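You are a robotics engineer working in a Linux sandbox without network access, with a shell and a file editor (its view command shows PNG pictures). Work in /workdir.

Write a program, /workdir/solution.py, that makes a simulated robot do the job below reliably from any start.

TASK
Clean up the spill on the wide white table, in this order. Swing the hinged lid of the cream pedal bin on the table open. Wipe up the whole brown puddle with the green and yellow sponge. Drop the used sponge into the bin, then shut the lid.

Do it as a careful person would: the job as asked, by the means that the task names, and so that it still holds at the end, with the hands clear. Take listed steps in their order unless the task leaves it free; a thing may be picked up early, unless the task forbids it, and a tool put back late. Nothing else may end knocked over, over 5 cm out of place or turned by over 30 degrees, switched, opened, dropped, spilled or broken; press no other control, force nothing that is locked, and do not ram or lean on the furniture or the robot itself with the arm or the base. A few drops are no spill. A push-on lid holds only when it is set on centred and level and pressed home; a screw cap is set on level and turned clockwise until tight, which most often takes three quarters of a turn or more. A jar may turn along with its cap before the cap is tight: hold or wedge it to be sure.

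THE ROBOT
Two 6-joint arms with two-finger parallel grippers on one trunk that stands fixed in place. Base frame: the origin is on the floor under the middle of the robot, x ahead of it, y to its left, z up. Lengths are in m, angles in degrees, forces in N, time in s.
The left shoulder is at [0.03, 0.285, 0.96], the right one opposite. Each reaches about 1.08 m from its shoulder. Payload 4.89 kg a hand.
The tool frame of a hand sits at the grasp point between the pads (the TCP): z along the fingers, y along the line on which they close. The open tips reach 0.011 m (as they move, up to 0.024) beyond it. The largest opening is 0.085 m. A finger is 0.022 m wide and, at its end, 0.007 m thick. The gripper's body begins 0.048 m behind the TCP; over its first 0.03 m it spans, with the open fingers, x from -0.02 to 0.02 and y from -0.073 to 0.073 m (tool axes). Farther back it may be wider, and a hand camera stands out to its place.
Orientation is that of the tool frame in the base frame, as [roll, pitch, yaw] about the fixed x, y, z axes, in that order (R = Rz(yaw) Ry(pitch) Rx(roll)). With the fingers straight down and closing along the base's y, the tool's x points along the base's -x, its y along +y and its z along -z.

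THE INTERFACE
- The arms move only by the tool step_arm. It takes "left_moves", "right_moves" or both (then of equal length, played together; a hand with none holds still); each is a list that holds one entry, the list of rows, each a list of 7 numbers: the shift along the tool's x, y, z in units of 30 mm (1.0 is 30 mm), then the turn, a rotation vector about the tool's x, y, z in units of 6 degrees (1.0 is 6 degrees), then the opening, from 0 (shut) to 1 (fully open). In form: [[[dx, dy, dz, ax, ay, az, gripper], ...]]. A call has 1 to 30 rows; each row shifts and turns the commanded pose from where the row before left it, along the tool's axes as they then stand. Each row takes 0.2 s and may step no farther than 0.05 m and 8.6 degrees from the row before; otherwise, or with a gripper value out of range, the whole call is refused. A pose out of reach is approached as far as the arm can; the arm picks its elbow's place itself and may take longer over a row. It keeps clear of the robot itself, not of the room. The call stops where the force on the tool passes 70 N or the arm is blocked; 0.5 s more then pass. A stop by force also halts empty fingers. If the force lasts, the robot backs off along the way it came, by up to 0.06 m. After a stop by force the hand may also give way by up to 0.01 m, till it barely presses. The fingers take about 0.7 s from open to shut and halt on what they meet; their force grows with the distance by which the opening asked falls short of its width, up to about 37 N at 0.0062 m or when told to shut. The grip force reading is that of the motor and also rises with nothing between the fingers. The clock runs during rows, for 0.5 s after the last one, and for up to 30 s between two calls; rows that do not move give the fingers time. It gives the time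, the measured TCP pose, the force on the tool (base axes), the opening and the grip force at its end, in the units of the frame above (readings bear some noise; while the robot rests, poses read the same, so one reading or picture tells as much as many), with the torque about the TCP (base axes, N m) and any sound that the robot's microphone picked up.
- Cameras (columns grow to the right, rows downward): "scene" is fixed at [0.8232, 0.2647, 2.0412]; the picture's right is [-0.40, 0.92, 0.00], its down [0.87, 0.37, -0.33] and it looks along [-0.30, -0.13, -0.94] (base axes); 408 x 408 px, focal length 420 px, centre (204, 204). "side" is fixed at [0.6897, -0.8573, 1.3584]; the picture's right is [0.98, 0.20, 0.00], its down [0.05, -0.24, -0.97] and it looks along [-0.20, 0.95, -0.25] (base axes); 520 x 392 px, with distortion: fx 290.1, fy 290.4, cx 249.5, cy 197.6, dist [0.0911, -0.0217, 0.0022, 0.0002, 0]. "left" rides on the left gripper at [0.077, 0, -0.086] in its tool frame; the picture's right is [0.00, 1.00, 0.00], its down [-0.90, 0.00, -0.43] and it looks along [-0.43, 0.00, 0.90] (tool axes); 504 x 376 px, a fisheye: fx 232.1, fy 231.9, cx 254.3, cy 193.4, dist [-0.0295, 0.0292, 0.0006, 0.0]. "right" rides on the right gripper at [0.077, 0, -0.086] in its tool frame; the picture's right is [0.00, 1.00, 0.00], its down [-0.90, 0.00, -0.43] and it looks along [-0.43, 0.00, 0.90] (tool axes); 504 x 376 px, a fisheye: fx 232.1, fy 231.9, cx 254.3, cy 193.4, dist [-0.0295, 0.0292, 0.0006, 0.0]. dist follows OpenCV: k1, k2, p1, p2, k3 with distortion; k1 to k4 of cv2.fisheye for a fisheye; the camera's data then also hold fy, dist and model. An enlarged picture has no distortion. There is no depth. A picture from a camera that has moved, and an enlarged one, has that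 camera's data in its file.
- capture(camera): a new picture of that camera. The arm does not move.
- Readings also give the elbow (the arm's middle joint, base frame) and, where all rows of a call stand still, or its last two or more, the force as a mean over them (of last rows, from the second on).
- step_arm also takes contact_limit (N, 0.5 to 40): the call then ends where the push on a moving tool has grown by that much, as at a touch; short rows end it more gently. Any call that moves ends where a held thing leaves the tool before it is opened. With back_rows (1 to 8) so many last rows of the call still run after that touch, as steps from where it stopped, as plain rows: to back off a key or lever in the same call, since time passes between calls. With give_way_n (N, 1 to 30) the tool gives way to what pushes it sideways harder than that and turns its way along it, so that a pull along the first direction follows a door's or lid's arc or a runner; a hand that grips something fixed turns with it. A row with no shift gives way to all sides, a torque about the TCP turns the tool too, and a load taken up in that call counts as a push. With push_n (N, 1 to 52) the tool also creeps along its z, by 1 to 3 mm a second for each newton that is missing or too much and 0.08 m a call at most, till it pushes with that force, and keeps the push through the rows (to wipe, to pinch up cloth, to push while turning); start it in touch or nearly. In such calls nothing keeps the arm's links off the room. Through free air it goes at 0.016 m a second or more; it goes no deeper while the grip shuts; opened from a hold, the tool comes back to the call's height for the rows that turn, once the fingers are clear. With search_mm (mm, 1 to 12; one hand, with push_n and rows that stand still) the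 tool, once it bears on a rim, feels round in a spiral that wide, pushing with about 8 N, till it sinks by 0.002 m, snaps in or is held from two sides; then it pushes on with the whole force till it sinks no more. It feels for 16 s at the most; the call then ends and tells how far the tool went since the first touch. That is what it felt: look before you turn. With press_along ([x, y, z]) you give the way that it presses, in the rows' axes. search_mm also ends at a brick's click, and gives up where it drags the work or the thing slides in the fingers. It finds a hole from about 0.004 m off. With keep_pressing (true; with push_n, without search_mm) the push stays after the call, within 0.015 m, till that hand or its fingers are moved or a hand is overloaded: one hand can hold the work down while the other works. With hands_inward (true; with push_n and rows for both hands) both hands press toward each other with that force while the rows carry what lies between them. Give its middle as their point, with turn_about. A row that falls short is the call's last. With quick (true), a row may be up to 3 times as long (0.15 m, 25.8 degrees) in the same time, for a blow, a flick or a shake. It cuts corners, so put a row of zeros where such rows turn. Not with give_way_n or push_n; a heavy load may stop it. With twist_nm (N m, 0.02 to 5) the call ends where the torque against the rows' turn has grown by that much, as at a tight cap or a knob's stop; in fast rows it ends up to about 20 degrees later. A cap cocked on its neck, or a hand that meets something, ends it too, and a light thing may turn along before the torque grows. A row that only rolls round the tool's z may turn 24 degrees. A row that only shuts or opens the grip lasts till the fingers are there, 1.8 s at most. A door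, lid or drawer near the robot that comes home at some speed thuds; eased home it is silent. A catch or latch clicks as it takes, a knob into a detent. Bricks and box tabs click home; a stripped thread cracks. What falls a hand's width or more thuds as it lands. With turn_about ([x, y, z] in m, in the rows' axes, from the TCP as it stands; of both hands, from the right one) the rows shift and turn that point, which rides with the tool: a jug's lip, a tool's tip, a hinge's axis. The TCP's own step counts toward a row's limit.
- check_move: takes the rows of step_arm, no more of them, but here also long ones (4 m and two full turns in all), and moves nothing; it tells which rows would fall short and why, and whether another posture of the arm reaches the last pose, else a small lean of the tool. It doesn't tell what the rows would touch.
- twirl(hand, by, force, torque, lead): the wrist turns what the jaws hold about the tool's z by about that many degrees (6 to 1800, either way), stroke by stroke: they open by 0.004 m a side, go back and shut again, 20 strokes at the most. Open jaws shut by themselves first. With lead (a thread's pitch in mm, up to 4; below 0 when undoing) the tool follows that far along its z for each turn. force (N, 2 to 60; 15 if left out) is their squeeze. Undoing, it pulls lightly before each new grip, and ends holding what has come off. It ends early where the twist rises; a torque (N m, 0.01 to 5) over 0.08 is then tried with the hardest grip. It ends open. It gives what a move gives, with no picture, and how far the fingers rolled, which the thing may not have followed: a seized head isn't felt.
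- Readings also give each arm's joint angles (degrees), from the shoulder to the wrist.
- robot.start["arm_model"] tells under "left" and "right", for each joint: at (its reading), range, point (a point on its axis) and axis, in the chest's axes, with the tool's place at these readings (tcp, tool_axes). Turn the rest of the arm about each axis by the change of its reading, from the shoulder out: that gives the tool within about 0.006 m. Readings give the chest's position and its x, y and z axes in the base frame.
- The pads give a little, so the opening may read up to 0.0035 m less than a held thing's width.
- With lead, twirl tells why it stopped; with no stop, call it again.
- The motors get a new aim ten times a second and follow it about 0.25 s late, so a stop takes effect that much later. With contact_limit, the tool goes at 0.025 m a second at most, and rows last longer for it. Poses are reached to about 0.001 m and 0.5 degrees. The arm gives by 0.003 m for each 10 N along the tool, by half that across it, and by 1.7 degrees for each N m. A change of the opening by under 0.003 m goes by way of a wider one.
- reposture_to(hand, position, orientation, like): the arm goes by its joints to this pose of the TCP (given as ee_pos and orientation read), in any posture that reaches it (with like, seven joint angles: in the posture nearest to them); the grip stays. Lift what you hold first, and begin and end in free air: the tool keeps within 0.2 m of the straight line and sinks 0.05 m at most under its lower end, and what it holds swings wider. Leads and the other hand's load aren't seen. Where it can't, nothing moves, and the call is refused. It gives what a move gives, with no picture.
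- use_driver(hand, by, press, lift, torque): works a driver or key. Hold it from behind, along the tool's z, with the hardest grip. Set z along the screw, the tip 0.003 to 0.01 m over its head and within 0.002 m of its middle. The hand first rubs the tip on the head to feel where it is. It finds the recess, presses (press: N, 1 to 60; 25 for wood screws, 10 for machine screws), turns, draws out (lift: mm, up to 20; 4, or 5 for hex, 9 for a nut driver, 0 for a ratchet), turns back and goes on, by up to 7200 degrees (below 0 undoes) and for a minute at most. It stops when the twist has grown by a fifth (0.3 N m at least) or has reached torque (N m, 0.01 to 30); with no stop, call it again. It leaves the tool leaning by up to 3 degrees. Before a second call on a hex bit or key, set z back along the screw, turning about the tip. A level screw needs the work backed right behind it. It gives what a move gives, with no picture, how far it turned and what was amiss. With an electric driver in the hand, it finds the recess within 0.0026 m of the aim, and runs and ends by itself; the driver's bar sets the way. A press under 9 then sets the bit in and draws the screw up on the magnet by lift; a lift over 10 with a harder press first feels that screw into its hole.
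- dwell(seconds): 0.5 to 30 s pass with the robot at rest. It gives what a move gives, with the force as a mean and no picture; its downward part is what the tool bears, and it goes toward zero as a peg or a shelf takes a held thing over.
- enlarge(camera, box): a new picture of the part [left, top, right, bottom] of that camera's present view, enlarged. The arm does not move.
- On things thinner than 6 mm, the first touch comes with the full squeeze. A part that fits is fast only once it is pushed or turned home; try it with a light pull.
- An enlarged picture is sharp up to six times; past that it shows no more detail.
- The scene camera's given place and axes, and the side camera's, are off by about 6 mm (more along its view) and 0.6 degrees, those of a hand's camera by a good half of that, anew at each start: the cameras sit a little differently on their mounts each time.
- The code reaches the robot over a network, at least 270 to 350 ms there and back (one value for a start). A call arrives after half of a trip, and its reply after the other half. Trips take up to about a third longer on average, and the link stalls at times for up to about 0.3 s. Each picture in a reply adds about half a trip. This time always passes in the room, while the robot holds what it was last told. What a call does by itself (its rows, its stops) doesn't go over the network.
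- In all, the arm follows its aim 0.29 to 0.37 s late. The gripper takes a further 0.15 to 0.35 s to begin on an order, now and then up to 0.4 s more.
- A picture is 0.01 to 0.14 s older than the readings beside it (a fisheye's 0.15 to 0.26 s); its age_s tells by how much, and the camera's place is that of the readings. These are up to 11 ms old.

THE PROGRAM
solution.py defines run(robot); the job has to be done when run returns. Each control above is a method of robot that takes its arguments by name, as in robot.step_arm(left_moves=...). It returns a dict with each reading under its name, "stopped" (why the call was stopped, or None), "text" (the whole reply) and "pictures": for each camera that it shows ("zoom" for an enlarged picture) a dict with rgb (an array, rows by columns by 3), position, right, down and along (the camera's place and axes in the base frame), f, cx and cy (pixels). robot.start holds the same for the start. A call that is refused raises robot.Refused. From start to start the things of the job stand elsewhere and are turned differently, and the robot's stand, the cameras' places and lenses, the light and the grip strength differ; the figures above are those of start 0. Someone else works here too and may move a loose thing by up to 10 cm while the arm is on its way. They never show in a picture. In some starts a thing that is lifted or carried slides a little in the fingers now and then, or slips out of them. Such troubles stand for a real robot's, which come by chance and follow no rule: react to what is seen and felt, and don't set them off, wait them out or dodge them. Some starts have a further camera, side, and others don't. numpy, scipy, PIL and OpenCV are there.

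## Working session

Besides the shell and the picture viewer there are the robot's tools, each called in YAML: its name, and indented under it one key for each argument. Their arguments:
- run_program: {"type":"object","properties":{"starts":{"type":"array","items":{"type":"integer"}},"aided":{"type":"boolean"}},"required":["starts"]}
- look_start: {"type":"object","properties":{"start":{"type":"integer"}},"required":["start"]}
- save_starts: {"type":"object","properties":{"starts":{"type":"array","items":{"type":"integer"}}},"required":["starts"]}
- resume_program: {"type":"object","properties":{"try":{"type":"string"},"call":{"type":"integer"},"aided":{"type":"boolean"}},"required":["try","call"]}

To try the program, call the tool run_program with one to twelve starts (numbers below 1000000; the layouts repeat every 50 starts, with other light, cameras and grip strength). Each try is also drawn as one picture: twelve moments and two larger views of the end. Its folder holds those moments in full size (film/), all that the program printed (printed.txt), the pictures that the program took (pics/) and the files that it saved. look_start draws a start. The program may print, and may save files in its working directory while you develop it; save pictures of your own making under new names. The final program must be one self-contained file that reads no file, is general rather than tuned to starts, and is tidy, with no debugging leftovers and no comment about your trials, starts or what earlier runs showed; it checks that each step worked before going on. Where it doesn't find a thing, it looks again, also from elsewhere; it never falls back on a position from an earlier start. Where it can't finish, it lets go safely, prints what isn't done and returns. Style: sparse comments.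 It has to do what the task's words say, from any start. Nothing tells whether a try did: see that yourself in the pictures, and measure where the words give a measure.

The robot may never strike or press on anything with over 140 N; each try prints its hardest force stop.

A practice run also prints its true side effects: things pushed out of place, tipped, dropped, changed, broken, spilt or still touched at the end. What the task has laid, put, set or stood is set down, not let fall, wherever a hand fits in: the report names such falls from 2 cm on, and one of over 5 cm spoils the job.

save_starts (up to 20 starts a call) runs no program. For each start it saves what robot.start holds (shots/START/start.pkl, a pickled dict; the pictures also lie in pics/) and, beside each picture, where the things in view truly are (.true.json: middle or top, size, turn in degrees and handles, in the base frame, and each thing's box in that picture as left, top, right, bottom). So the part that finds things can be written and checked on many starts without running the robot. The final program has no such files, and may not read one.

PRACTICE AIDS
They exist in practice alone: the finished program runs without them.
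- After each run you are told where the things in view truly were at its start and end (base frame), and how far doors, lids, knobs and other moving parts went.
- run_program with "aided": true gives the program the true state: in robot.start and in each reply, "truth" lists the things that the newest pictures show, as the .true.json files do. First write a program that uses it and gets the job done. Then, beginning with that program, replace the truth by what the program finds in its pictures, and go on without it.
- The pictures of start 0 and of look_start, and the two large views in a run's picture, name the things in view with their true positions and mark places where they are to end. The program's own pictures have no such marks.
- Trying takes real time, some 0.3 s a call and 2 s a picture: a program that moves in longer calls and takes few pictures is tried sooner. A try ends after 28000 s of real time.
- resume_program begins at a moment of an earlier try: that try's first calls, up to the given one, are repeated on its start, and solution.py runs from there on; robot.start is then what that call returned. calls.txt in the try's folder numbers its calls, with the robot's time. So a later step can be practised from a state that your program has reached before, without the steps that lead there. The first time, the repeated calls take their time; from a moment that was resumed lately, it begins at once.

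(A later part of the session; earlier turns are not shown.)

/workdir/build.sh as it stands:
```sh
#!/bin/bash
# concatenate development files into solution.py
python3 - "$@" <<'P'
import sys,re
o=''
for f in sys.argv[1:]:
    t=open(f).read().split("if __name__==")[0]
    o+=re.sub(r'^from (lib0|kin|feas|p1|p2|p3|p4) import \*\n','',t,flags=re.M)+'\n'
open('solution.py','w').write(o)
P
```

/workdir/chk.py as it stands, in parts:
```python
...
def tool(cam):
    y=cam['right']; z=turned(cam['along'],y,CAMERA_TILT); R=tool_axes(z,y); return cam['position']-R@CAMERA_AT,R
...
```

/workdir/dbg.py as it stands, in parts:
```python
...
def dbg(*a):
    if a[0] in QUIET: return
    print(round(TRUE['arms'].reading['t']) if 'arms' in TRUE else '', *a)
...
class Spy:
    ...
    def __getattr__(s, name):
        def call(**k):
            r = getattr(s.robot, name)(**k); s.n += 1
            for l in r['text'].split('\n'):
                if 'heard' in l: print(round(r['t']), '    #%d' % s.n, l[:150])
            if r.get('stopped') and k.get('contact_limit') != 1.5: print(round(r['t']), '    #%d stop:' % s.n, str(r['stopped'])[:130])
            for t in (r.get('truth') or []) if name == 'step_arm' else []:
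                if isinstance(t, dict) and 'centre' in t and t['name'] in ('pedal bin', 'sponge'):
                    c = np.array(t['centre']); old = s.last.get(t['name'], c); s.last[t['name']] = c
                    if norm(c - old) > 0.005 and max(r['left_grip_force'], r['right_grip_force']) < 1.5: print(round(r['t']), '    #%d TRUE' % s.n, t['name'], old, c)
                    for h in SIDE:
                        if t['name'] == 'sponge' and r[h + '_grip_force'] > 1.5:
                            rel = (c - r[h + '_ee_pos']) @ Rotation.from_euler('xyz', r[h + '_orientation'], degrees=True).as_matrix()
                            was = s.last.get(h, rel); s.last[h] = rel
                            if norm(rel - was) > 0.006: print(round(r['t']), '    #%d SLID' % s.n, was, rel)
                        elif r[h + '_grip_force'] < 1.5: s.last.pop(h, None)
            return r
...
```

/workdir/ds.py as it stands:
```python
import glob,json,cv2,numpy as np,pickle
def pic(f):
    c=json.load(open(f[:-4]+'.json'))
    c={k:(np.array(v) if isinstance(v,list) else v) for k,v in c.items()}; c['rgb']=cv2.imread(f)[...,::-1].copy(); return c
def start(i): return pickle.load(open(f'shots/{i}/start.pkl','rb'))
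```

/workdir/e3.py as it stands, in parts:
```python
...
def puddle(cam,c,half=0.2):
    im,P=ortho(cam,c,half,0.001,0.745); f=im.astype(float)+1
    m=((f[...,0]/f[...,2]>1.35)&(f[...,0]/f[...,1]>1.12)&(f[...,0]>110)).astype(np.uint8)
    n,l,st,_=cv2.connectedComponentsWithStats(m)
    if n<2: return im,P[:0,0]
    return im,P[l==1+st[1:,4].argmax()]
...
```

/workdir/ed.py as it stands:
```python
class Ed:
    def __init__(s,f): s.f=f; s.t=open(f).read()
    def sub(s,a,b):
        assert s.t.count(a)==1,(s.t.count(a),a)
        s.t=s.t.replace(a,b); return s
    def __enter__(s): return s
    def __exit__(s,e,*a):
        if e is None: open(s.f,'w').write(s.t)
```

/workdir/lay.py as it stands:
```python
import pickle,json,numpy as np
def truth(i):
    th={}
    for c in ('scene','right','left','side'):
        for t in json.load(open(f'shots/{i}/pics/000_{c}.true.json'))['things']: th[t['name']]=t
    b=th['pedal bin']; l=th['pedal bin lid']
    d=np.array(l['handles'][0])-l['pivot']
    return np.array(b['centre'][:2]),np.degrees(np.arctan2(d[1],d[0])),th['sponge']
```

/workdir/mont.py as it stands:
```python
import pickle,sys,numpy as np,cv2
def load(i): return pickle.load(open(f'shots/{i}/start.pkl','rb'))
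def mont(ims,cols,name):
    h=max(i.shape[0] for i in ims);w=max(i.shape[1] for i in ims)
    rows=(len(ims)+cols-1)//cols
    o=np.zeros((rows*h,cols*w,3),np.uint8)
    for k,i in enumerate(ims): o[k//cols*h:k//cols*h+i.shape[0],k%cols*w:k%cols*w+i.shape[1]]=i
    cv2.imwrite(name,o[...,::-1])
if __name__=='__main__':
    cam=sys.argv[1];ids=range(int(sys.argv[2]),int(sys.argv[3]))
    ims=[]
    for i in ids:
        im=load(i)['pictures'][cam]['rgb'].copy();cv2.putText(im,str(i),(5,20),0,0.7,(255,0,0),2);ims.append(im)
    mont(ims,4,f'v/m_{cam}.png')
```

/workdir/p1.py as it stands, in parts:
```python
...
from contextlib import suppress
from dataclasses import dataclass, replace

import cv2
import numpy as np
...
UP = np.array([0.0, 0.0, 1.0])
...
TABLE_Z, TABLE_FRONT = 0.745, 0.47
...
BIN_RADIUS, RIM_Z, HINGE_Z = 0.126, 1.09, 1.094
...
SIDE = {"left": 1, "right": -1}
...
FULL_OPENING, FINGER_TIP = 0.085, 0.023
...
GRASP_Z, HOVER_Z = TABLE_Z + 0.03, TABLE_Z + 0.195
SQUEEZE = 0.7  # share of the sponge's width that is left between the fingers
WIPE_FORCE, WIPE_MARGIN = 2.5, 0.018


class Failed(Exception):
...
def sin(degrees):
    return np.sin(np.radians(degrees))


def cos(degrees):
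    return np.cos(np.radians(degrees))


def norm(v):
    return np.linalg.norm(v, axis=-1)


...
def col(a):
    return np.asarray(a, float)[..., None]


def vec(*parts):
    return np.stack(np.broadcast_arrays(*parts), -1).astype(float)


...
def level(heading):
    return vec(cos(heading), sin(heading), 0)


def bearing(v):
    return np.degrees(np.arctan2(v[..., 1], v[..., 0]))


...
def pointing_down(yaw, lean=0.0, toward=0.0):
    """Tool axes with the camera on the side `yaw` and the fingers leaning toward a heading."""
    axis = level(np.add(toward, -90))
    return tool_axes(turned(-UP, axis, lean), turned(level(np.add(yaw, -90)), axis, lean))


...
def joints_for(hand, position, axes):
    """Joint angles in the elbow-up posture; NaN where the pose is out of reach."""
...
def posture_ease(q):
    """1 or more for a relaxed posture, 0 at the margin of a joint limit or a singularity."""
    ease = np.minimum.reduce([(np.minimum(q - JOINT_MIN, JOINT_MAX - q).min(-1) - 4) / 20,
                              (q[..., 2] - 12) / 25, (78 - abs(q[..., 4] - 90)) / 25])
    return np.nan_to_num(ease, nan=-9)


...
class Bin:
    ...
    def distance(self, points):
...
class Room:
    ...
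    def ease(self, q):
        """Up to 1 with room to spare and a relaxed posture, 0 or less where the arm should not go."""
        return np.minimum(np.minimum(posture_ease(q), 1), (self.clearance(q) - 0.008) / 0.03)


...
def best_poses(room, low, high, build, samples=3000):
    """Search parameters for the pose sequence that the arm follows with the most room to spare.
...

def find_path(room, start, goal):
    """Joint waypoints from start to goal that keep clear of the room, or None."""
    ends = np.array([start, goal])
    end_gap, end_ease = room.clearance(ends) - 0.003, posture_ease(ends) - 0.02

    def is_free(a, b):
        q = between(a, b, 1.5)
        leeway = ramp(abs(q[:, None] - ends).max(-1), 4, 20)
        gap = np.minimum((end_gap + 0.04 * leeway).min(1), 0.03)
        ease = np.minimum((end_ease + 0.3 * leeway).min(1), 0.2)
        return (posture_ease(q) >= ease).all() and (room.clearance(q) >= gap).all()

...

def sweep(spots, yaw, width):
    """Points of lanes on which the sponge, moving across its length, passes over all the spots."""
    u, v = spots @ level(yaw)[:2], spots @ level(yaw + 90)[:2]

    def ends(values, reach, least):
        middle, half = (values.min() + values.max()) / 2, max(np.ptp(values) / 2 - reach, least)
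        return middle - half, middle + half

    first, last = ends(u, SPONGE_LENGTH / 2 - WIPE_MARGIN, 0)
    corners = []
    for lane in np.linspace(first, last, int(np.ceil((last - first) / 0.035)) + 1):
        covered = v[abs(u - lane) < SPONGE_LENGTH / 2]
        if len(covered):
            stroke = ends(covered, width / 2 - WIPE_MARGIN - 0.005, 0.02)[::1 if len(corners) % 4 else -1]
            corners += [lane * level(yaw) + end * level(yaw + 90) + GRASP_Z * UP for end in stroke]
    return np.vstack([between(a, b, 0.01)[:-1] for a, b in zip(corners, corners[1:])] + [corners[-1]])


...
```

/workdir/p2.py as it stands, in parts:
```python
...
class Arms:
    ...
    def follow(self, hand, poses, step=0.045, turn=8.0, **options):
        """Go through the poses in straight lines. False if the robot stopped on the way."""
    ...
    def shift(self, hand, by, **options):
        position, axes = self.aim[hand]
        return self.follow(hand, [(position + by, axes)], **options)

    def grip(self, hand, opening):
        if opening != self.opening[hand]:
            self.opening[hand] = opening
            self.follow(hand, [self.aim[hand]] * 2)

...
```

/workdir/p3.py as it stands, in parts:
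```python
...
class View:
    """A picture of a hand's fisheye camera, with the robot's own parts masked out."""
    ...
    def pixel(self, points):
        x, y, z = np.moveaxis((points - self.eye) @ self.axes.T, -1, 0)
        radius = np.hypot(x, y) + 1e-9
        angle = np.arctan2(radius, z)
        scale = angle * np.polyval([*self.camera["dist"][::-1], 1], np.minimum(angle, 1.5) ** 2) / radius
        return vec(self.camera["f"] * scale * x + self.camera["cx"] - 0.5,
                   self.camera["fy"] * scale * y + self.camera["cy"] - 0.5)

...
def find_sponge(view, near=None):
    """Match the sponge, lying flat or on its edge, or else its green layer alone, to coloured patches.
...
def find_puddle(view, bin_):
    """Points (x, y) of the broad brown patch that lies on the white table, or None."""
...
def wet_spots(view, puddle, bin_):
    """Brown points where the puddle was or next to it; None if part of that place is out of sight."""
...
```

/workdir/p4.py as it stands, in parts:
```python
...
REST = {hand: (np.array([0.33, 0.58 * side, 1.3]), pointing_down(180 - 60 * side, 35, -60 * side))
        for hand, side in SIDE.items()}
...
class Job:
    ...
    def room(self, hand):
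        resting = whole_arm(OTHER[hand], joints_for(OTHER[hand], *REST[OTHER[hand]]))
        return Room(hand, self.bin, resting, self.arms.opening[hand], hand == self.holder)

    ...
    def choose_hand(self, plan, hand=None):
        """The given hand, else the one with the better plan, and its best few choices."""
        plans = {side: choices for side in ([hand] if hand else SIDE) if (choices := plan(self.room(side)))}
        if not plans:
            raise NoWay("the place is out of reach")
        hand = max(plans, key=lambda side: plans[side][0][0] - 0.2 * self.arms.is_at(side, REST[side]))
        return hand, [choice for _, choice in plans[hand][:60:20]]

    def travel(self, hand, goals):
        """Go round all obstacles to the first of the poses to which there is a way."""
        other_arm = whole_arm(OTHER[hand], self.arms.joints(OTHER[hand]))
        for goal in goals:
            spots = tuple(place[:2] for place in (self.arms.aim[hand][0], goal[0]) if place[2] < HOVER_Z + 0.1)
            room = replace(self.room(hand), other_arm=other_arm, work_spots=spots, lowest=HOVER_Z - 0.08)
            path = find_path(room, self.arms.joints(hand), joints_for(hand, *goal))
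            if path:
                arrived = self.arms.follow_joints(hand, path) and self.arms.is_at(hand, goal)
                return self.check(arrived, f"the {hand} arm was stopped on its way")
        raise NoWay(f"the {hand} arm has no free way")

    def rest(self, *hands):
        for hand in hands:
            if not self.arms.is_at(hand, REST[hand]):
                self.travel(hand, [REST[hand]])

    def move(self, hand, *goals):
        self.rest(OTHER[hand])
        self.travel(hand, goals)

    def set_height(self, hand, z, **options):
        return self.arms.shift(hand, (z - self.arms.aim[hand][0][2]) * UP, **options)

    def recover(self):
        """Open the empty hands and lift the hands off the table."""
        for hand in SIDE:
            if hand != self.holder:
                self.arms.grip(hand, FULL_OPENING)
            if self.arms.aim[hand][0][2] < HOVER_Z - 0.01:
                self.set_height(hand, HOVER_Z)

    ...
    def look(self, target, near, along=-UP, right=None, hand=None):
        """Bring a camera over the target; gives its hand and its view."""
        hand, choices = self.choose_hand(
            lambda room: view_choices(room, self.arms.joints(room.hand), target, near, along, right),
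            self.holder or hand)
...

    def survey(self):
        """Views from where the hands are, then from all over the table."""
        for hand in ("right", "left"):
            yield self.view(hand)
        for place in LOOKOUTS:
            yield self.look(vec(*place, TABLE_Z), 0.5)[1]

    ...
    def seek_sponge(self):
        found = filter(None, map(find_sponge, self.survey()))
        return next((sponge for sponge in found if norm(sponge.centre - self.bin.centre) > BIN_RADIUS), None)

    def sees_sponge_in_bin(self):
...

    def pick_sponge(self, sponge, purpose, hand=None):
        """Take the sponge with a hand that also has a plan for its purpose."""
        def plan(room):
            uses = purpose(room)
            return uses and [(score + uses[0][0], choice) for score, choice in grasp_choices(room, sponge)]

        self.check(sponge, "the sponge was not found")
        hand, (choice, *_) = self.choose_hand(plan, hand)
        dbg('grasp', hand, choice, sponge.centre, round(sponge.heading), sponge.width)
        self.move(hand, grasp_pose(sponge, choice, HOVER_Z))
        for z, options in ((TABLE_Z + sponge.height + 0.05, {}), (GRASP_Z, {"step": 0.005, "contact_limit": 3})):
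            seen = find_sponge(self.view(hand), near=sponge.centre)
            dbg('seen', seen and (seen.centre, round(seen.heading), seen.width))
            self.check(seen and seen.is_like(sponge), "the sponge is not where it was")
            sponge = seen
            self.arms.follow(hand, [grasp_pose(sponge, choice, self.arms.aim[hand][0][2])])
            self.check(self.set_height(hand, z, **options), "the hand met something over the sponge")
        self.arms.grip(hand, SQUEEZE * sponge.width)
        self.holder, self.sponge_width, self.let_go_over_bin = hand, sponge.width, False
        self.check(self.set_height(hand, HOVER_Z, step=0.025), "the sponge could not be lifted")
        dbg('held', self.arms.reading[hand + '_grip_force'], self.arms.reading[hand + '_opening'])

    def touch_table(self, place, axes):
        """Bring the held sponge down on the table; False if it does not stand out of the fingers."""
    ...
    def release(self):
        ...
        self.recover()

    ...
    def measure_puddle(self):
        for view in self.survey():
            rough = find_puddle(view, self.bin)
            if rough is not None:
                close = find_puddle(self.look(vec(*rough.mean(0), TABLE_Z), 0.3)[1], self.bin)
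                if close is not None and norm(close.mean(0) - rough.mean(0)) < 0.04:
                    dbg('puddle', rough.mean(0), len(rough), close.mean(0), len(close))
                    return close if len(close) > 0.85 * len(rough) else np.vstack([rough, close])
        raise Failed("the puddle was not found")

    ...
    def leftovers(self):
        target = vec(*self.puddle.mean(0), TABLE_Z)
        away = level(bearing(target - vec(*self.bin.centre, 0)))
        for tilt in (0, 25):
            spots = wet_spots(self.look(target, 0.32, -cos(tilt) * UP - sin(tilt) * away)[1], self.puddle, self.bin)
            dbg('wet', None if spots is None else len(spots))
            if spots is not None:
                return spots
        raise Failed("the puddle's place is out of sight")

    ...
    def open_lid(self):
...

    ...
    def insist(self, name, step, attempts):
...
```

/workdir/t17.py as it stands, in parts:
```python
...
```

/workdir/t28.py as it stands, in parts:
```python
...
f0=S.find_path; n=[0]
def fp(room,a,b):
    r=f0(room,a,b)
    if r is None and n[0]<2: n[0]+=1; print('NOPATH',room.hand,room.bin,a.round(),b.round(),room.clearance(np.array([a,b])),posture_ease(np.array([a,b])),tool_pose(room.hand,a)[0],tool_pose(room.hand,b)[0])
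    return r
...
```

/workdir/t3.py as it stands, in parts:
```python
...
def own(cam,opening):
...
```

```bash
cd /workdir && python3 - <<'E'
from ed import Ed
with Ed('p1.py') as e:
    e.sub('''def find_path(room, start, goal):
    """Joint waypoints from start to goal that keep clear of the room, or None."""''','''def find_path(room, start, goal, margin):
    """Joint waypoints from start to goal that keep the margin from the room, or None."""''')
    e.sub("gap = np.minimum((end_gap + 0.04 * leeway).min(1), 0.03)","gap = np.minimum((end_gap + 1.3 * margin * leeway).min(1), margin)")
    e.sub("from dataclasses import dataclass, replace\n","from dataclasses import dataclass, replace\nfrom itertools import product\n")
with Ed('p4.py') as e:
    e.sub("        for goal in goals:\n            spots","        for margin, goal in product((0.03, 0.012), goals):\n            spots")
    e.sub("joints_for(hand, *goal))","joints_for(hand, *goal), margin)")
with Ed('t28.py') as e:
    e.sub("def fp(room,a,b):\n    r=f0(room,a,b)","def fp(room,a,b,m):\n    r=f0(room,a,b,m)")
E
python3 t28.py 2018 | grep -v "^    " | cut -c1-330 & python3 t17.py "[3,10,14]"; wait
```

```text
layout 3 [0.657 0.206] -79
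0.18 BB.B ...R .... .... .R.. R..R ....
NOPATH left Bin(centre=array([0.77, 0.43]), heading=np.float64(-43.245364528051965), angle=0.0, doubt=0.0) [  17.   58.   19.   57.  153. -157.] [  -4.   28.   37.   71.  100. -121.] [0.01 0.07] [0.29 1.  ] [0.85 0.26 1.13] [0.75 0.38 1.27]
NOPATH left Bin(centre=array([0.77, 0.43]), heading=np.float64(-43.245364528051965), angle=0.0, doubt=0.0) [  17.   58.   19.   57.  153. -157.] [  -5.   28.   38.   72.  100. -122.] [0.01 0.07] [0.29 1.04] [0.85 0.26 1.13] [0.75 0.38 1.27]
18 [0.77 0.43] -43 lrrlll [-0.17, 0.69] sim 189 cpu 57 slow 4.9 nopath 3 gap (0.012, 183) (0.29, 180, 'l', (17, 58, 19, 57, 153, -157)) minx 0.61 ['All done.']
0.21 BBBB R.RR R... R... RRR. RRRR ....
0.24 BBBB RRRR RR.R RR.R RRRR RRRR ....
0.28 BBBB BBBB RRRR RRRR RRRR RRRR ....
layout 10 [0.645 0.162] 148
0.18 BB.B RR.R RR.R RR.R RR.R .... ....
0.21 BBBB RRRR RRRR RRRR RRRR .RR. ....
0.24 BBBB RRRR RRRR RRRR RRRR RRRR ....
0.28 BBBB RRRR RRRR RRRR RRRR RRRR ....
layout 14 [0.627 0.197] -131
0.18 .... .R.. RR.R RR.R RR.R RR.R ....
0.21 B... RR.. RRRR RRRR RRRR RRRR ....
0.24 BB.B RRRR RRRR RRRR RRRR RRRR ....
0.28 BBBB BBBB RRRR RRRR RRRR RRRR ....
```

```bash
cd /workdir && python3 - <<'E'
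from ed import Ed
with Ed('p1.py') as e:
    e.sub('''def sweep(spots, yaw, width):''','''def dragging_poses(sponge, way, choice):
    """Poses with the shut fingertips over the sponge, on it, along the way and up again."""
    part, height = np.array([[0, 0, 0, 0.5, 1, 1, 1], [1, 0.5, 0, 0, 0, 0.5, 1]])
    top = TABLE_Z + sponge.height
    tips = vec(*(sponge.centre + col(part) * way).T, top + height * (HOVER_Z - top))
    yaw, lean, toward = np.moveaxis(choice[..., None] + 0 * part, -2, 0)
    axes = pointing_down(yaw, lean, toward)
    return tips - FINGER_TIP * axes[..., 2], axes


def dragging_choices(room, sponge, way):
    def build(choice):
        return *dragging_poses(sponge, way, choice), 1, choice[:, 1] / 60

    shut = replace(room, opening=0.0, work_spots=(sponge.centre, sponge.centre + way))
    return best_poses(shut, [-270, 0, -180], [270, 40, 180], build)


def sweep(spots, yaw, width):''')
with Ed('p4.py') as e:
    e.sub('''    def pick_sponge(self, sponge, purpose, hand=None):''','''    def drag_sponge(self, sponge, way):
        """Draw the sponge along the table under the shut fingertips."""
        hand, (choice, *_) = self.choose_hand(lambda room: dragging_choices(room, sponge, way))
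        over, _, on, *_ = zip(*dragging_poses(sponge, way, choice))
        dbg('drag', hand, choice, sponge.centre, way)
        self.arms.grip(hand, 0.0)
        self.move(hand, over)
        self.set_height(hand, on[0][2] - 0.01, step=0.004, contact_limit=2)
        if abs(self.arms.aim[hand][0][2] - on[0][2]) < 0.008:
            self.arms.shift(hand, vec(*way, 0), step=0.008, push_n=4)
        self.set_height(hand, HOVER_Z + 0.02)
        self.recover()

    def pick_sponge(self, sponge, purpose, hand=None):''')
    e.sub('''        hand, (choice, *_) = self.choose_hand(plan, hand)
''','''        try:
            hand, (choice, *_) = self.choose_hand(plan, hand)
        except NoWay:
            ways = [place - sponge.centre for place in self.bare_places if norm(place - self.bin.centre) > 0.3]
            if ways and norm(way := min(ways, key=norm)) > 0.03:
                self.drag_sponge(sponge, way * min(1, 0.1 / norm(way)))
            raise
''')
E
cat > e10.py <<'E'
from p4 import *
_run = run
def run(robot):
    job = Job(robot)
    job.open_lid()
    job.pick_sponge(job.seek_sponge(), lambda room: [(1, None)], 'right')
    a = min((-125, -100, -75, -50), key=lambda a: abs(abs((a - job.bin.heading + 180) % 360 - 180) - 50) + abs(a + 85) / 3)
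    place = job.bin.centre + 0.27 * level(a)[:2]
    axes = max((pointing_down(a + 90), pointing_down(a - 90)), key=lambda R: job.room('right').ease(joints_for('right', vec(*place, HOVER_Z), R)))
    job.touch_table(place, axes); job.release()
    s = job.seek_sponge()
    job.drag_sponge(s, -0.1 * level(a)[:2])
    job.rest(*SIDE)
    s = job.seek_sponge(); print('now', s, s and norm(s.centre - job.bin.centre), a)
    steps = [("wiping", job.wipe_puddle, 10), ("dropping", job.discard_sponge, 8), ("shutting", job.shut_lid, 5), ("clearing", job.clear_hands, 3)]
    print([job.insist(*s) for s in steps])
E
./build.sh p1.py p2.py p3.py dbg.py p4.py e10.py
```

```text
(no output)
```

run_program:
  starts: [2]
  aided: true

```text
start 2: the program ran to its end; ended at 296 s after 94 calls; force stops 0; side effects: none; picture: runs/024_start2/film.png
truly, at the start (base frame, m): pedal bin lid middle [0.621, 0.27, 1.108], turned to -0.0 degrees (shut 0.0, open 94.0); sponge middle [0.738, -0.282, 0.761]; pedal bin middle [0.621, 0.269, 0.917], turned -152.0 degrees
truly, at the end (base frame, m): pedal bin lid middle [0.621, 0.27, 1.108], turned to -0.0 degrees (shut 0.0, open 94.0); sponge middle [0.628, 0.267, 0.785]; pedal bin middle [0.621, 0.269, 0.917], turned -152.0 degrees
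truly, parts that move: pedal bin lid turns from 0 (shut) to 94 (open) degrees: -0 at the start, -0 to 89.9 on the way, -0 at the end; pedal turns from 0 (shut) to 6 (open) degrees: -0 at the start, -0 to -0 on the way, -0 at the end; ultraviolet torch button slides from 0 (shut) to 2 (open) mm: -0 at the start, -0 to -0 on the way, -0 at the end; jet lighter trigger slides from 0 (shut) to 2 (open) mm: -0 at the start, -0 to -0 on the way, -0 at the end
40 mean [ 0.9 -2.3] -0.0 0.0 0.76
117     #37 TRUE sponge [0.463 0.048 0.761] [0.456 0.041 0.759]
119     #38 TRUE sponge [0.456 0.041 0.759] [0.456 0.037 0.912]
125     #41 heard: thud
125     #41 TRUE sponge [0.456 0.037 0.912] [ 0.527 -0.025  0.761]
125 drag right [192.394  10.09   91.661] [ 0.524 -0.02 ] [0.057 0.082]
136     #44 SLID [-0.31   0.095  0.326] [ 0.004 -0.035  0.198]
143     #45 SLID [ 0.004 -0.035  0.198] [ 0.002 -0.014  0.083]
147     #46 stop: stopped in row 14 (right hand): the force on the tool changed by as much as was asked; the commanded pose now lies on the row's li
147     #46 SLID [ 0.002 -0.014  0.083] [ 0.002 -0.005  0.038]
150     #47 SLID [ 0.002 -0.005  0.038] [ 0.076 -0.075  0.023]
152     #48 SLID [ 0.076 -0.075  0.023] [ 0.081 -0.103  0.178]
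now Sponge(centre=array([ 0.529, -0.02 ]), heading=np.float64(154.6468290426363), width=0.06, height=0.032) 0.3018669971753903 -125
215 wet 0
229     #77 heard: thud
229     #77 TRUE sponge [0.617 0.266 1.127] [0.628 0.267 0.785]
[True, True, True, True]
```

```bash
cd /workdir && python3 - <<'E'
from ed import Ed
with Ed('p1.py') as e:
    a=e.t
    e.sub(a[a.index("def dragging_poses("):a.index("def sweep(")],'''def pushing_poses(sponge, choice):
    """Poses in which the shut fingertips come down behind the sponge and push it along its length."""
    along, height = np.array([[-0.075, -0.075, -0.075, 0, 0.075, 0.055], [0.2, 0.06, 0.015, 0.015, 0.015, 0.2]])
    yaw, lean, toward, sense = np.moveaxis(choice[..., None] + 0 * along, -2, 0)
    axes = pointing_down(yaw, lean, toward)
    tips = vec(*sponge.centre, TABLE_Z + height) + col(along * np.sign(sense)) * level(sponge.heading)
    return tips - FINGER_TIP * axes[..., 2], axes


def pushing_choices(room, sponge):
    def build(choice):
        ahead = col(np.sign(choice[:, 3:]) * [0.04, 0.08, 0.13]) * level(sponge.heading)
        middles = vec(*sponge.centre, GRASP_Z) + ahead
        gap = np.minimum(room.bin.distance(middles).min(1) - sponge.width / 2, 0.16 - abs(middles[:, -1, 0] - 0.68))
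        return *pushing_poses(sponge, choice), gap / 0.02, choice[:, 1] / 60

    shut = replace(room, opening=0.0, work_spots=(sponge.centre,))
    return best_poses(shut, [-270, 0, -180, -1], [270, 25, 180, 1], build)


''')
with Ed('p4.py') as e:
    a=e.t
    e.sub(a[a.index("    def drag_sponge("):a.index("    def pick_sponge(")],'''    def push_sponge(self, sponge):
        """Slide a sponge that lies too close to the bin out into the open."""
        hand, (choice, *_) = self.choose_hand(lambda room: pushing_choices(room, sponge))
        over, low, *stroke, up = zip(*pushing_poses(sponge, choice))
        dbg('push', hand, choice, sponge.centre)
        self.arms.grip(hand, 0.0)
        self.move(hand, over)
        if self.arms.follow(hand, [low]) and self.arms.follow(hand, stroke, step=0.005, contact_limit=4):
            self.arms.follow(hand, [up])
        self.set_height(hand, up[0][2])

''')
    a=e.t
    e.sub(a[a.index("            ways = [place - sponge.centre"):a.index("        dbg('grasp'")],'''            if norm(sponge.centre - self.bin.centre) < 0.27:
                self.push_sponge(sponge)
            raise
''')
E
cat > e10.py <<'E'
from p4 import *
def run(robot):
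    job = Job(robot)
    job.open_lid()
    job.pick_sponge(job.seek_sponge(), lambda room: [(1, None)], 'right')
    rel = lambda a: abs((a - job.bin.heading + 180) % 360 - 180)
    a = job.bin.heading if -105 < job.bin.heading < -65 else max((-100, -85, -70), key=lambda a: min(rel(a), 60) - abs(a + 85) / 100)
    stop = 0.215 if rel(a) < 10 else 0.165
    place = job.bin.centre + 0.27 * level(a)[:2]
    axes = max((pointing_down(a + 90), pointing_down(a - 90)), key=lambda R: job.room('right').ease(joints_for('right', vec(*place, HOVER_Z), R)))
    job.touch_table(place, axes); job.release()
    A = job.arms; A.grip('right', 0.05)
    R = max((pointing_down(a, 12, a + 180), pointing_down(a + 180, 12, a + 180)), key=lambda R: R[:, 0] @ level(a))
    P = lambda r, z: (vec(*job.bin.centre, TABLE_Z + z) + r * level(a) - 0.02 * R[:, 2], R)
    job.move('right', P(0.335, 0.2)); A.follow('right', [P(0.335, 0.016)], step=0.02)
    A.follow('right', [P(stop + 0.04, 0.016)], step=0.005, contact_limit=3); A.follow('right', [P(0.3, 0.05), P(0.3, 0.2)]); job.recover()
    job.rest(*SIDE)
    s = job.seek_sponge(); print('now', s, s and norm(s.centre - job.bin.centre), a)
    steps = [("wiping", job.wipe_puddle, 10), ("dropping", job.discard_sponge, 8), ("shutting", job.shut_lid, 5), ("clearing", job.clear_hands, 3)]
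    print([job.insist(*s) for s in steps])
E
sed -i "s/if t\['name'\] == 'sponge' and r\[h + '_grip_force'\] > 1.5:/if t['name'] == 'sponge' and r[h + '_grip_force'] > 1.5 and r[h + '_opening'] > 0.01:/; s/norm(rel - was) > 0.006/norm(rel - was) > 0.0085/" dbg.py
./build.sh p1.py p2.py p3.py dbg.py p4.py e10.py
```

```text
(no output)
```

run_program:
  starts: [2]
  aided: true

```text
start 2: the program ran to its end; ended at 399 s after 96 calls; force stops 0; side effects: sponge was laid on the spill, not wiped over it; picture: runs/025_start2/film.png
truly, at the start (base frame, m): pedal bin lid middle [0.621, 0.27, 1.108], turned to -0.0 degrees (shut 0.0, open 94.0); sponge middle [0.738, -0.282, 0.761]; pedal bin middle [0.621, 0.269, 0.917], turned -152.0 degrees
truly, at the end (base frame, m): pedal bin lid middle [0.621, 0.27, 1.108], turned to -0.0 degrees (shut 0.0, open 94.0); sponge middle [0.63, 0.102, 0.761]; pedal bin middle [0.621, 0.269, 0.917], turned -152.0 degrees
truly, parts that move: pedal bin lid turns from 0 (shut) to 94 (open) degrees: -0 at the start, -0 to 89.7 on the way, -0 at the end; pedal turns from 0 (shut) to 6 (open) degrees: -0 at the start, -0 to -0 on the way, -0 at the end; ultraviolet torch button slides from 0 (shut) to 2 (open) mm: -0 at the start, -0 to -0 on the way, -0 at the end; jet lighter trigger slides from 0 (shut) to 2 (open) mm: -0 at the start, -0 to -0 on the way, -0 at the end
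41 mean [ 1.  -2.4] 0.5 0.0 0.75
132     #42 TRUE sponge [ 0.642 -0.006  0.761] [0.63  0.103 0.761]
now Sponge(centre=array([0.632, 0.12 ]), heading=np.float64(6.98903455435028), width=0.06, height=0.032) 0.1470574694208584 -85
While wiping: the place is out of reach.
While wiping: the place is out of reach.
While wiping: the place is out of reach.
While wiping: the place is out of reach.
While wiping: the place is out of reach.
While wiping: the place is out of reach.
While wiping: the place is out of reach.
While wiping: the place is out of reach.
While wiping: the place is out of reach.
While wiping: the place is out of reach.
While dropping: the place is out of reach.
While dropping: the place is out of reach.
While dropping: the place is out of reach.
While dropping: the place is out of reach.
While dropping: the place is out of reach.
While dropping: the place is out of reach.
While dropping: the place is out of reach.
While dropping: the place is out of reach.
[False, False, True, True]
```

```bash
cd /workdir && cat > t29.py <<'E'
from t3 import *
import sys
d=sys.argv[1]; T=np.array(eval(sys.argv[2])); fs=sorted(glob.glob(d+'/pics/*_[lr]*.png')); ims=[]; last=[]
for f in fs[int(sys.argv[3]):]:
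    cam=pic(f); v=View(cam,own(cam,0.085))
    if any(norm(v.eye-e)<0.02 for e in last): continue
    last.append(v.eye); s=find_sponge(v); print(f[-13:],v.eye,s and ((s.centre-T)*1000).round(),s and round(s.heading))
    u=v.pixel(vec(*T,0.76)).astype(int); x0=np.clip(u[0]-60,0,384); y0=np.clip(u[1]-60,0,256)
    ims.append(cv2.resize(cam['rgb'][y0:y0+120,x0:x0+120],(300,300),interpolation=cv2.INTER_CUBIC))
    if len(ims)==8: break
mont(ims,4,'v/m.png')
E
ls runs/025_start2/pics/*_[lr]*.png | cat -n | sed -n '34,50p' | awk '{print $1, substr($2,length($2)-12)}' | tr '\n' ' '; python3 t29.py runs/025_start2 "[0.63,0.102]" 42
```

```text
34 /098_left.png 35 099_right.png 36 /101_left.png 37 103_right.png 38 /106_left.png 39 107_right.png 40 /109_left.png 41 110_right.png 42 /113_left.png 43 114_right.png 44 117_right.png 45 /127_left.png 114_right.png [ 0.273 -0.676  1.331] [ 2. 15.] 5
/127_left.png [0.62  0.265 1.368] None None
```

View /workdir/v/m.png

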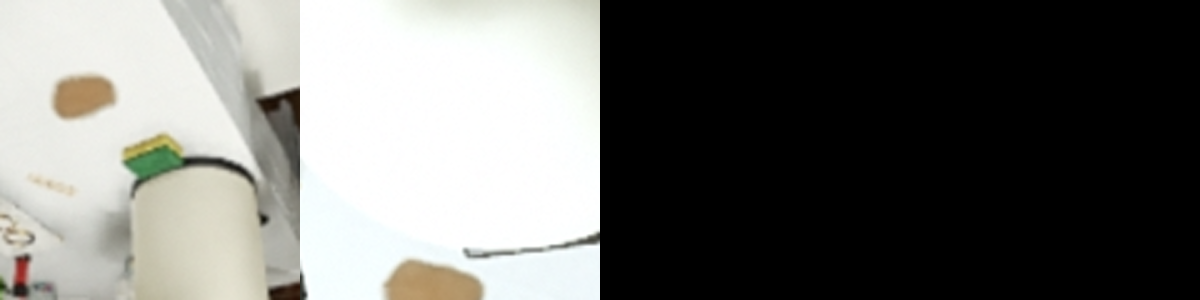

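```bash
cd /workdir && python3 - <<'E'
from ed import Ed
with Ed('p4.py') as e:
    e.sub('''    def survey(self):''','''    def look_at_table(self, place, tilt=0):
        """A close view of a place on the table, tilted toward the bin."""
        away = level(bearing(place - self.bin.centre))
        return self.look(vec(*place, TABLE_Z), 0.31, -cos(tilt) * UP - sin(tilt) * away)[1]

    def survey(self):''')
    e.sub('''        found = filter(None, map(find_sponge, self.survey()))
        return next((sponge for sponge in found if norm(sponge.centre - self.bin.centre) > BIN_RADIUS), None)
''','''        for sponge in filter(None, map(find_sponge, self.survey())):
            distance = norm(sponge.centre - self.bin.centre)
            if distance > NEAR_BIN:
                return sponge
            if distance > BIN_RADIUS:
                return find_sponge(self.look_at_table(sponge.centre, 20), near=sponge.centre) or sponge
        return None
''')
    e.sub("if norm(sponge.centre - self.bin.centre) < 0.27:","if norm(sponge.centre - self.bin.centre) < NEAR_BIN:")
    e.sub("find_puddle(self.look(vec(*rough.mean(0), TABLE_Z), 0.3)[1], self.bin)","find_puddle(self.look_at_table(rough.mean(0)), self.bin)")
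    e.sub('''        target = vec(*self.puddle.mean(0), TABLE_Z)
        away = level(bearing(target - vec(*self.bin.centre, 0)))
''','')
    e.sub("wet_spots(self.look(target, 0.32, -cos(tilt) * UP - sin(tilt) * away)[1], self.puddle, self.bin)","wet_spots(self.look_at_table(self.puddle.mean(0), tilt), self.puddle, self.bin)")
with Ed('p1.py') as e:
    e.sub("WIPE_FORCE, WIPE_MARGIN = 2.5, 0.018\n","WIPE_FORCE, WIPE_MARGIN = 2.5, 0.018\nNEAR_BIN = 0.28  # within this of its middle, the bin may hinder a grasp\n")
E
./build.sh p1.py p2.py p3.py dbg.py p4.py e10.py
```

```text
(no output)
```

run_program:
  starts: [2,13,31]
  aided: true

```text
start 2: the program ran to its end; ended at 347 s after 109 calls; force stops 0; side effects: none; picture: runs/026_start2/film.png
truly, at the start (base frame, m): pedal bin lid middle [0.621, 0.27, 1.108], turned to -0.0 degrees (shut 0.0, open 94.0); sponge middle [0.738, -0.282, 0.761]; pedal bin middle [0.621, 0.269, 0.917], turned -152.0 degrees
truly, at the end (base frame, m): pedal bin lid middle [0.621, 0.27, 1.108], turned to -0.0 degrees (shut 0.0, open 94.0); sponge middle [0.663, 0.281, 0.785]; pedal bin middle [0.621, 0.269, 0.917], turned -152.0 degrees
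truly, parts that move: pedal bin lid turns from 0 (shut) to 94 (open) degrees: -0 at the start, -0 to 90.2 on the way, -0 at the end; pedal turns from 0 (shut) to 6 (open) degrees: -0 at the start, -0 to -0 on the way, -0 at the end; ultraviolet torch button slides from 0 (shut) to 2 (open) mm: -0 at the start, -0 to -0 on the way, -0 at the end; jet lighter trigger slides from 0 (shut) to 2 (open) mm: -0 at the start, -0 to -0 on the way, -0 at the end
40 mean [ 1.2 -2.2] 0.6 0.0 0.78
132     #42 TRUE sponge [ 0.644 -0.005  0.761] [0.635 0.105 0.762]
now Sponge(centre=array([0.635, 0.102]), heading=np.float64(5.2214389326180255), width=0.06, height=0.032) 0.1652751480145934 -85
While wiping: the place is out of reach.
170 push right [270.     13.661  72.852   0.244] [0.635 0.101]
While wiping: the place is out of reach.
260 wet 0
279     #91 heard: thud
279     #91 TRUE sponge [0.623 0.266 1.109] [0.663 0.281 0.785]
[True, True, True, True]

start 13: the program ran to its end; ended at 343 s after 107 calls; force stops 0; side effects: none; picture: runs/026_start13/film.png
truly, at the start (base frame, m): pedal bin lid middle [0.616, 0.265, 1.108], turned to -0.0 degrees (shut 0.0, open 94.0); sponge middle [0.699, -0.366, 0.761]; pedal bin middle [0.616, 0.266, 0.917], turned 3.0 degrees
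truly, at the end (base frame, m): pedal bin lid middle [0.616, 0.265, 1.108], turned to -0.0 degrees (shut 0.0, open 94.0); sponge middle [0.648, 0.285, 0.785]; pedal bin middle [0.616, 0.266, 0.917], turned 3.0 degrees
truly, parts that move: pedal bin lid turns from 0 (shut) to 94 (open) degrees: -0 at the start, -0 to 90.2 on the way, -0 at the end; pedal turns from 0 (shut) to 6 (open) degrees: -0 at the start, -0 to -0 on the way, -0 at the end; jet lighter trigger slides from 0 (shut) to 2 (open) mm: -0 at the start, -0 to -0 on the way, -0 at the end; ultraviolet torch button slides from 0 (shut) to 2 (open) mm: -0 at the start, -0 to -0 on the way, -0 at the end
41 mean [0.1 2.7] -0.1 0.0 0.8
140     #43 TRUE sponge [ 0.627 -0.002  0.761] [0.623 0.057 0.761]
now Sponge(centre=array([0.622, 0.055]), heading=np.float64(3.1488765829302556), width=0.06, height=0.032) 0.21372164383262512 -87.04173685646376
168 push right [270.      0.    173.834  -0.716] [0.622 0.054]
While wiping: the place is out of reach.
253 wet 0
263     #88 heard: thud
263     #88 TRUE sponge [0.62  0.272 1.091] [0.648 0.285 0.785]
[True, True, True, True]

start 31: the program crashed; ended at 156 s after 47 calls; force stops 0; side effects: sponge was laid on the spill, not wiped over it; picture: runs/026_start31/film.png
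truly, at the start (base frame, m): pedal bin lid middle [0.69, 0.304, 1.108], turned to -0.0 degrees (shut 0.0, open 94.0); sponge middle [0.605, -0.295, 0.761]; pedal bin middle [0.69, 0.305, 0.917], turned -5.0 degrees
truly, at the end (base frame, m): pedal bin lid middle [0.703, 0.443, 1.22], turned to 89.9 degrees (shut 0.0, open 94.0); sponge middle [0.675, 0.096, 0.761]; pedal bin middle [0.69, 0.305, 0.917], turned -5.0 degrees
truly, parts that move: pedal bin lid turns from 0 (shut) to 94 (open) degrees: -0 at the start, -0 to 89.9 on the way, 89.9 at the end; pedal turns from 0 (shut) to 6 (open) degrees: -0 at the start, -0 to -0 on the way, -0 at the end; jet lighter trigger slides from 0 (shut) to 2 (open) mm: -0 at the start, -0 to -0 on the way, -0 at the end
41 mean [-0.8  3.1] 0.9 0.0 0.86
147     #44 TRUE sponge [0.669 0.039 0.761] [0.675 0.096 0.762]
Traceback (most recent call last):
  File "solution.py", line 1402, in run
    job.rest(*SIDE)
    ~~~~~~~~^^^^^^^
  File "solution.py", line 1055, in rest
    self.travel(hand, [REST[hand]])
    ~~~~~~~~~~~^^^^^^^^^^^^^^^^^^^^
  File "solution.py", line 1049, in travel
    return self.check(arrived, f"the {hand} arm was stopped on its way")
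           ~~~~~~~~~~^^^^^^^^^^^^^^^^^^^^^^^^^^^^^^^^^^^^^^^^^^^^^^^^^^^
  File "solution.py", line 1030, in check
    raise Failed(complaint)
<run_path>.Failed: the right arm was stopped on its way
```

```bash
cd /workdir && tail -6 runs/026_start31/calls.txt; ls runs/026_start31 runs/026_start31/pics | tail -22 | tr '\n' ' '; cat > t30.py <<'E'
from t3 import *
from p4 import REST
from chk import tool
import sys
for f in sorted(glob.glob(sys.argv[1]+'/pics/*_right.png'))[-5:]:
    p,R=tool(pic(f)); q=joints_for('right',p,R); print(f[-13:],p,q.round(),posture_ease(q))
print(REST['right'][0],joints_for('right',*REST['right']).round())
E
python3 t30.py runs/026_start31
```

```text
42 139.2 s step_arm
43 142.2 s step_arm
44 146.6 s step_arm
45 148.8 s step_arm
46 150.6 s step_arm
47 156.0 s step_arm
002_right.json 002_right.png 007_left.json 007_left.png 008_right.json 008_right.png 011_left.json 011_left.png 014_left.json 014_left.png 017_left.json 017_left.png 022_right.json 022_right.png 032_left.json 032_left.png 033_right.json 033_right.png 039_right.json 039_right.png 042_right.json 042_right.png 008_right.png [ 0.329 -0.581  1.3  ] [ -78.  -17.   80.   36.   67. -143.] 1.3857579426012236
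022_right.png [ 0.329 -0.581  1.3  ] [ -78.  -17.   80.   36.   67. -143.] 1.3845930857161235
033_right.png [ 0.329 -0.581  1.3  ] [ -78.  -17.   80.   36.   67. -143.] 1.3849678820577196
039_right.png [ 0.601 -0.296  0.938] [ -1.  13. 106. 120.  90.  58.] 2.681890275394919
042_right.png [ 0.606 -0.293  0.828] [ -1.  23. 112. 136.  90.  59.] 2.3950563561787837
[ 0.33 -0.58  1.3 ] [ -77.  -17.   80.   36.   67. -143.]
```

View /workdir/runs/026_start31/film.png

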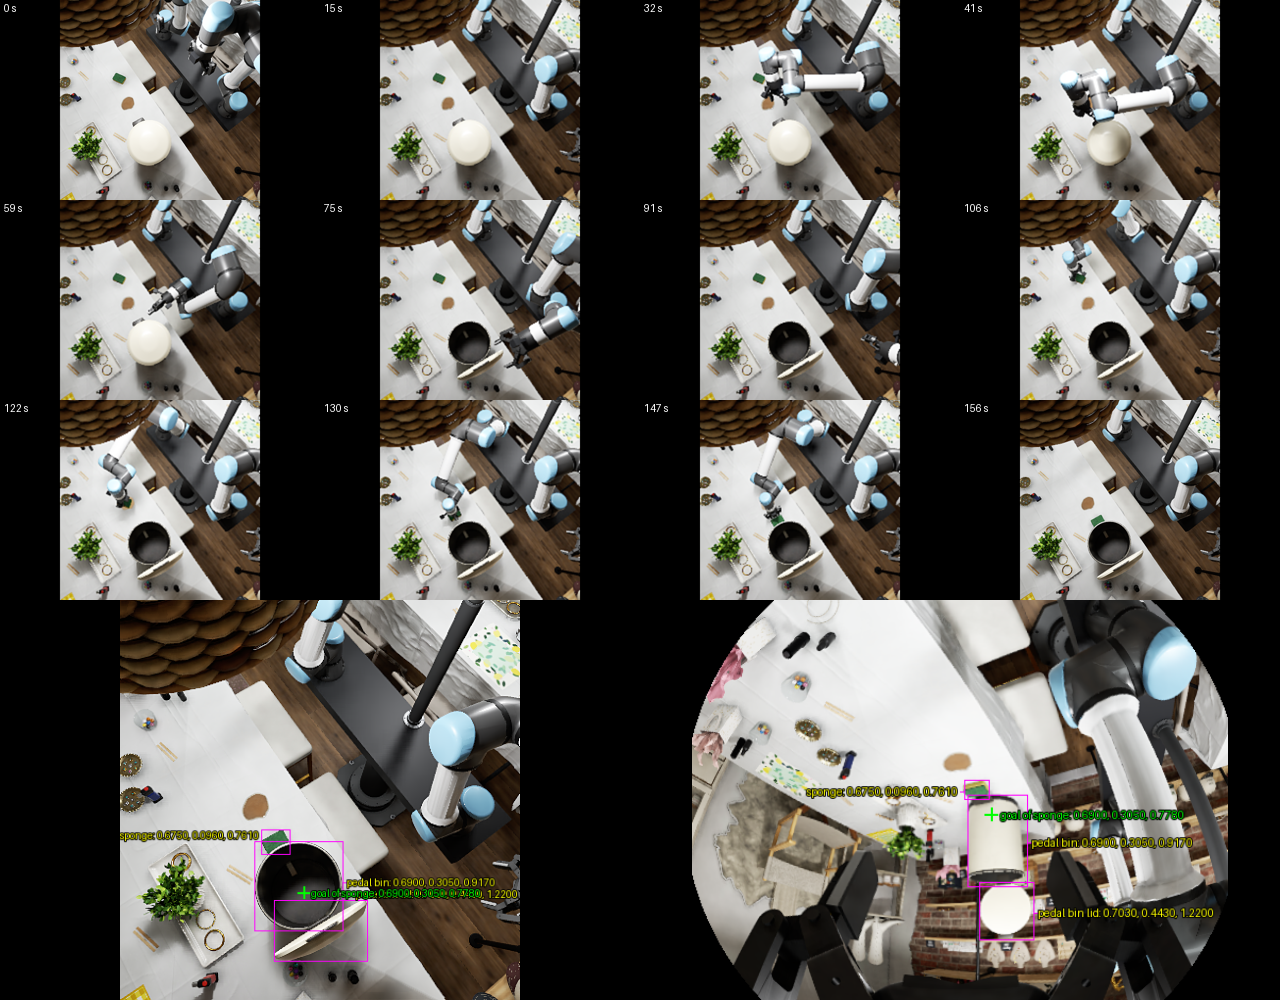

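```bash
cd /workdir && cat > solution.py <<'E'
def run(robot):
    print({k: v for k, v in robot.start.items() if k.startswith('right') and 'force' not in k}, robot.start.get('stopped'))
    print(robot.start['text'][:420])
E
```

```text
(no output)
```

resume_program:
  try: "026_start31"
  call: 46
  aided: true

```text
start 31: the program ran to its end; ended at 151 s after 0 calls; force stops 0; side effects: sponge was laid on the spill, not wiped over it; picture: runs/027_start31/film.png
truly, at the start (base frame, m): pedal bin lid middle [0.69, 0.304, 1.108], turned to -0.0 degrees (shut 0.0, open 94.0); sponge middle [0.605, -0.295, 0.761]; pedal bin middle [0.69, 0.305, 0.917], turned -5.0 degrees
truly, at the end (base frame, m): pedal bin lid middle [0.703, 0.443, 1.22], turned to 89.9 degrees (shut 0.0, open 94.0); sponge middle [0.675, 0.096, 0.761]; pedal bin middle [0.69, 0.305, 0.917], turned -5.0 degrees; pedal middle [0.676, 0.156, 0.784], turned to -0.0 degrees (shut 0.0, open 6.0); stirring stick middle [0.847, 0.113, 0.746], turned 25.0 degrees; stirring stick middle [0.862, 0.12, 0.746], turned 25.0 degrees; boxwood posy middle [1.034, 0.104, 0.88], turned 0.0 degrees; bangle middle [1.011, -0.049, 0.762], turned 37.0 degrees; bangle middle [1.011, -0.049, 0.754], turned 56.0 degrees; ribbed vase middle [1.039, 0.089, 0.807], turned 0.0 degrees; long china tray middle [1.039, 0.109, 0.756], turned 0.0 degrees
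truly, parts that move: pedal bin lid turns from 0 (shut) to 94 (open) degrees: -0 at the start, -0 to 89.9 on the way, 89.9 at the end; pedal turns from 0 (shut) to 6 (open) degrees: -0 at the start, -0 to -0 on the way, -0 at the end
{'right_ee_pos': [0.6643, 0.0052, 0.9659], 'right_orientation': [-179.8, 12.1, -94.3], 'right_moment': [0.0, 0.0, -0.01], 'right_opening': 0.0849, 'right_joint angles': [21.1, 31.8, 0.0, 77.3, 114.6, 79.2, -64.1], 'right_elbow': [0.2667, -0.3332, 1.3204], "right joints allow a turn about the tool's z of": [240.0, -110.0]} None
t: 150.6
left_ee_pos: [0.3282, 0.5773, 1.3009]
left_orientation: [-179.5, 34.9, 120.5]
left_ft_force: [0.0, -0.6, -0.8]
left_mean force: [-0.07, -0.29, -0.01]
left_moment: [-0.01, 0.0, 0.02]
left_opening: 0.0849
left_grip_force: 0.1
left_joint angles: [-77.4, -16.9, 0.0, 79.8, 35.7, 67.3, -142.5]
left_elbow: [0.0402, 0.2992, 1.3679]
right_ee_pos: [0.6643, 0.0052, 0.9659]
right_orientation: [-179.8, 12.1, -94.3]
right
```

resume_program:
  try: "026_start31"
  call: 47
  aided: true

```text
start 31: the program ran to its end; ended at 156 s after 0 calls; force stops 0; side effects: sponge was laid on the spill, not wiped over it; picture: runs/028_start31/film.png
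truly, at the start (base frame, m): pedal bin lid middle [0.69, 0.304, 1.108], turned to -0.0 degrees (shut 0.0, open 94.0); sponge middle [0.605, -0.295, 0.761]; pedal bin middle [0.69, 0.305, 0.917], turned -5.0 degrees
truly, at the end (base frame, m): pedal bin lid middle [0.703, 0.443, 1.22], turned to 89.9 degrees (shut 0.0, open 94.0); sponge middle [0.675, 0.096, 0.761]; pedal bin middle [0.69, 0.305, 0.917], turned -5.0 degrees
truly, parts that move: pedal bin lid turns from 0 (shut) to 94 (open) degrees: -0 at the start, -0 to 89.9 on the way, 89.9 at the end; pedal turns from 0 (shut) to 6 (open) degrees: -0 at the start, -0 to -0 on the way, -0 at the end
{'right_ee_pos': [0.3361, -0.5855, 1.3], 'right_orientation': [-179.5, 35.2, -119.8], 'right_moment': [-0.02, -0.04, -0.01], 'right_opening': 0.0846, 'right_joint angles': [-76.7, -15.7, 0.0, 79.4, 36.7, 66.4, -142.5], 'right_elbow': [0.0417, -0.306, 1.3692], "right joints allow a turn about the tool's z of": [310.0, -30.0]} None
t: 156.0
left_ee_pos: [0.3282, 0.5772, 1.3009]
left_orientation: [-179.5, 34.9, 120.5]
left_ft_force: [0.0, -0.6, -0.8]
left_moment: [-0.01, -0.04, 0.0]
left_opening: 0.0847
left_grip_force: 0.0
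left_joint angles: [-77.3, -16.9, 0.0, 79.8, 35.7, 67.3, -142.5]
left_elbow: [0.0417, 0.2985, 1.3697]
right_ee_pos: [0.3361, -0.5855, 1.3]
right_orientation: [-179.5, 35.2, -119.8]
right_ft_force: [0.1, 0.4, -0.3]
right_momen
```

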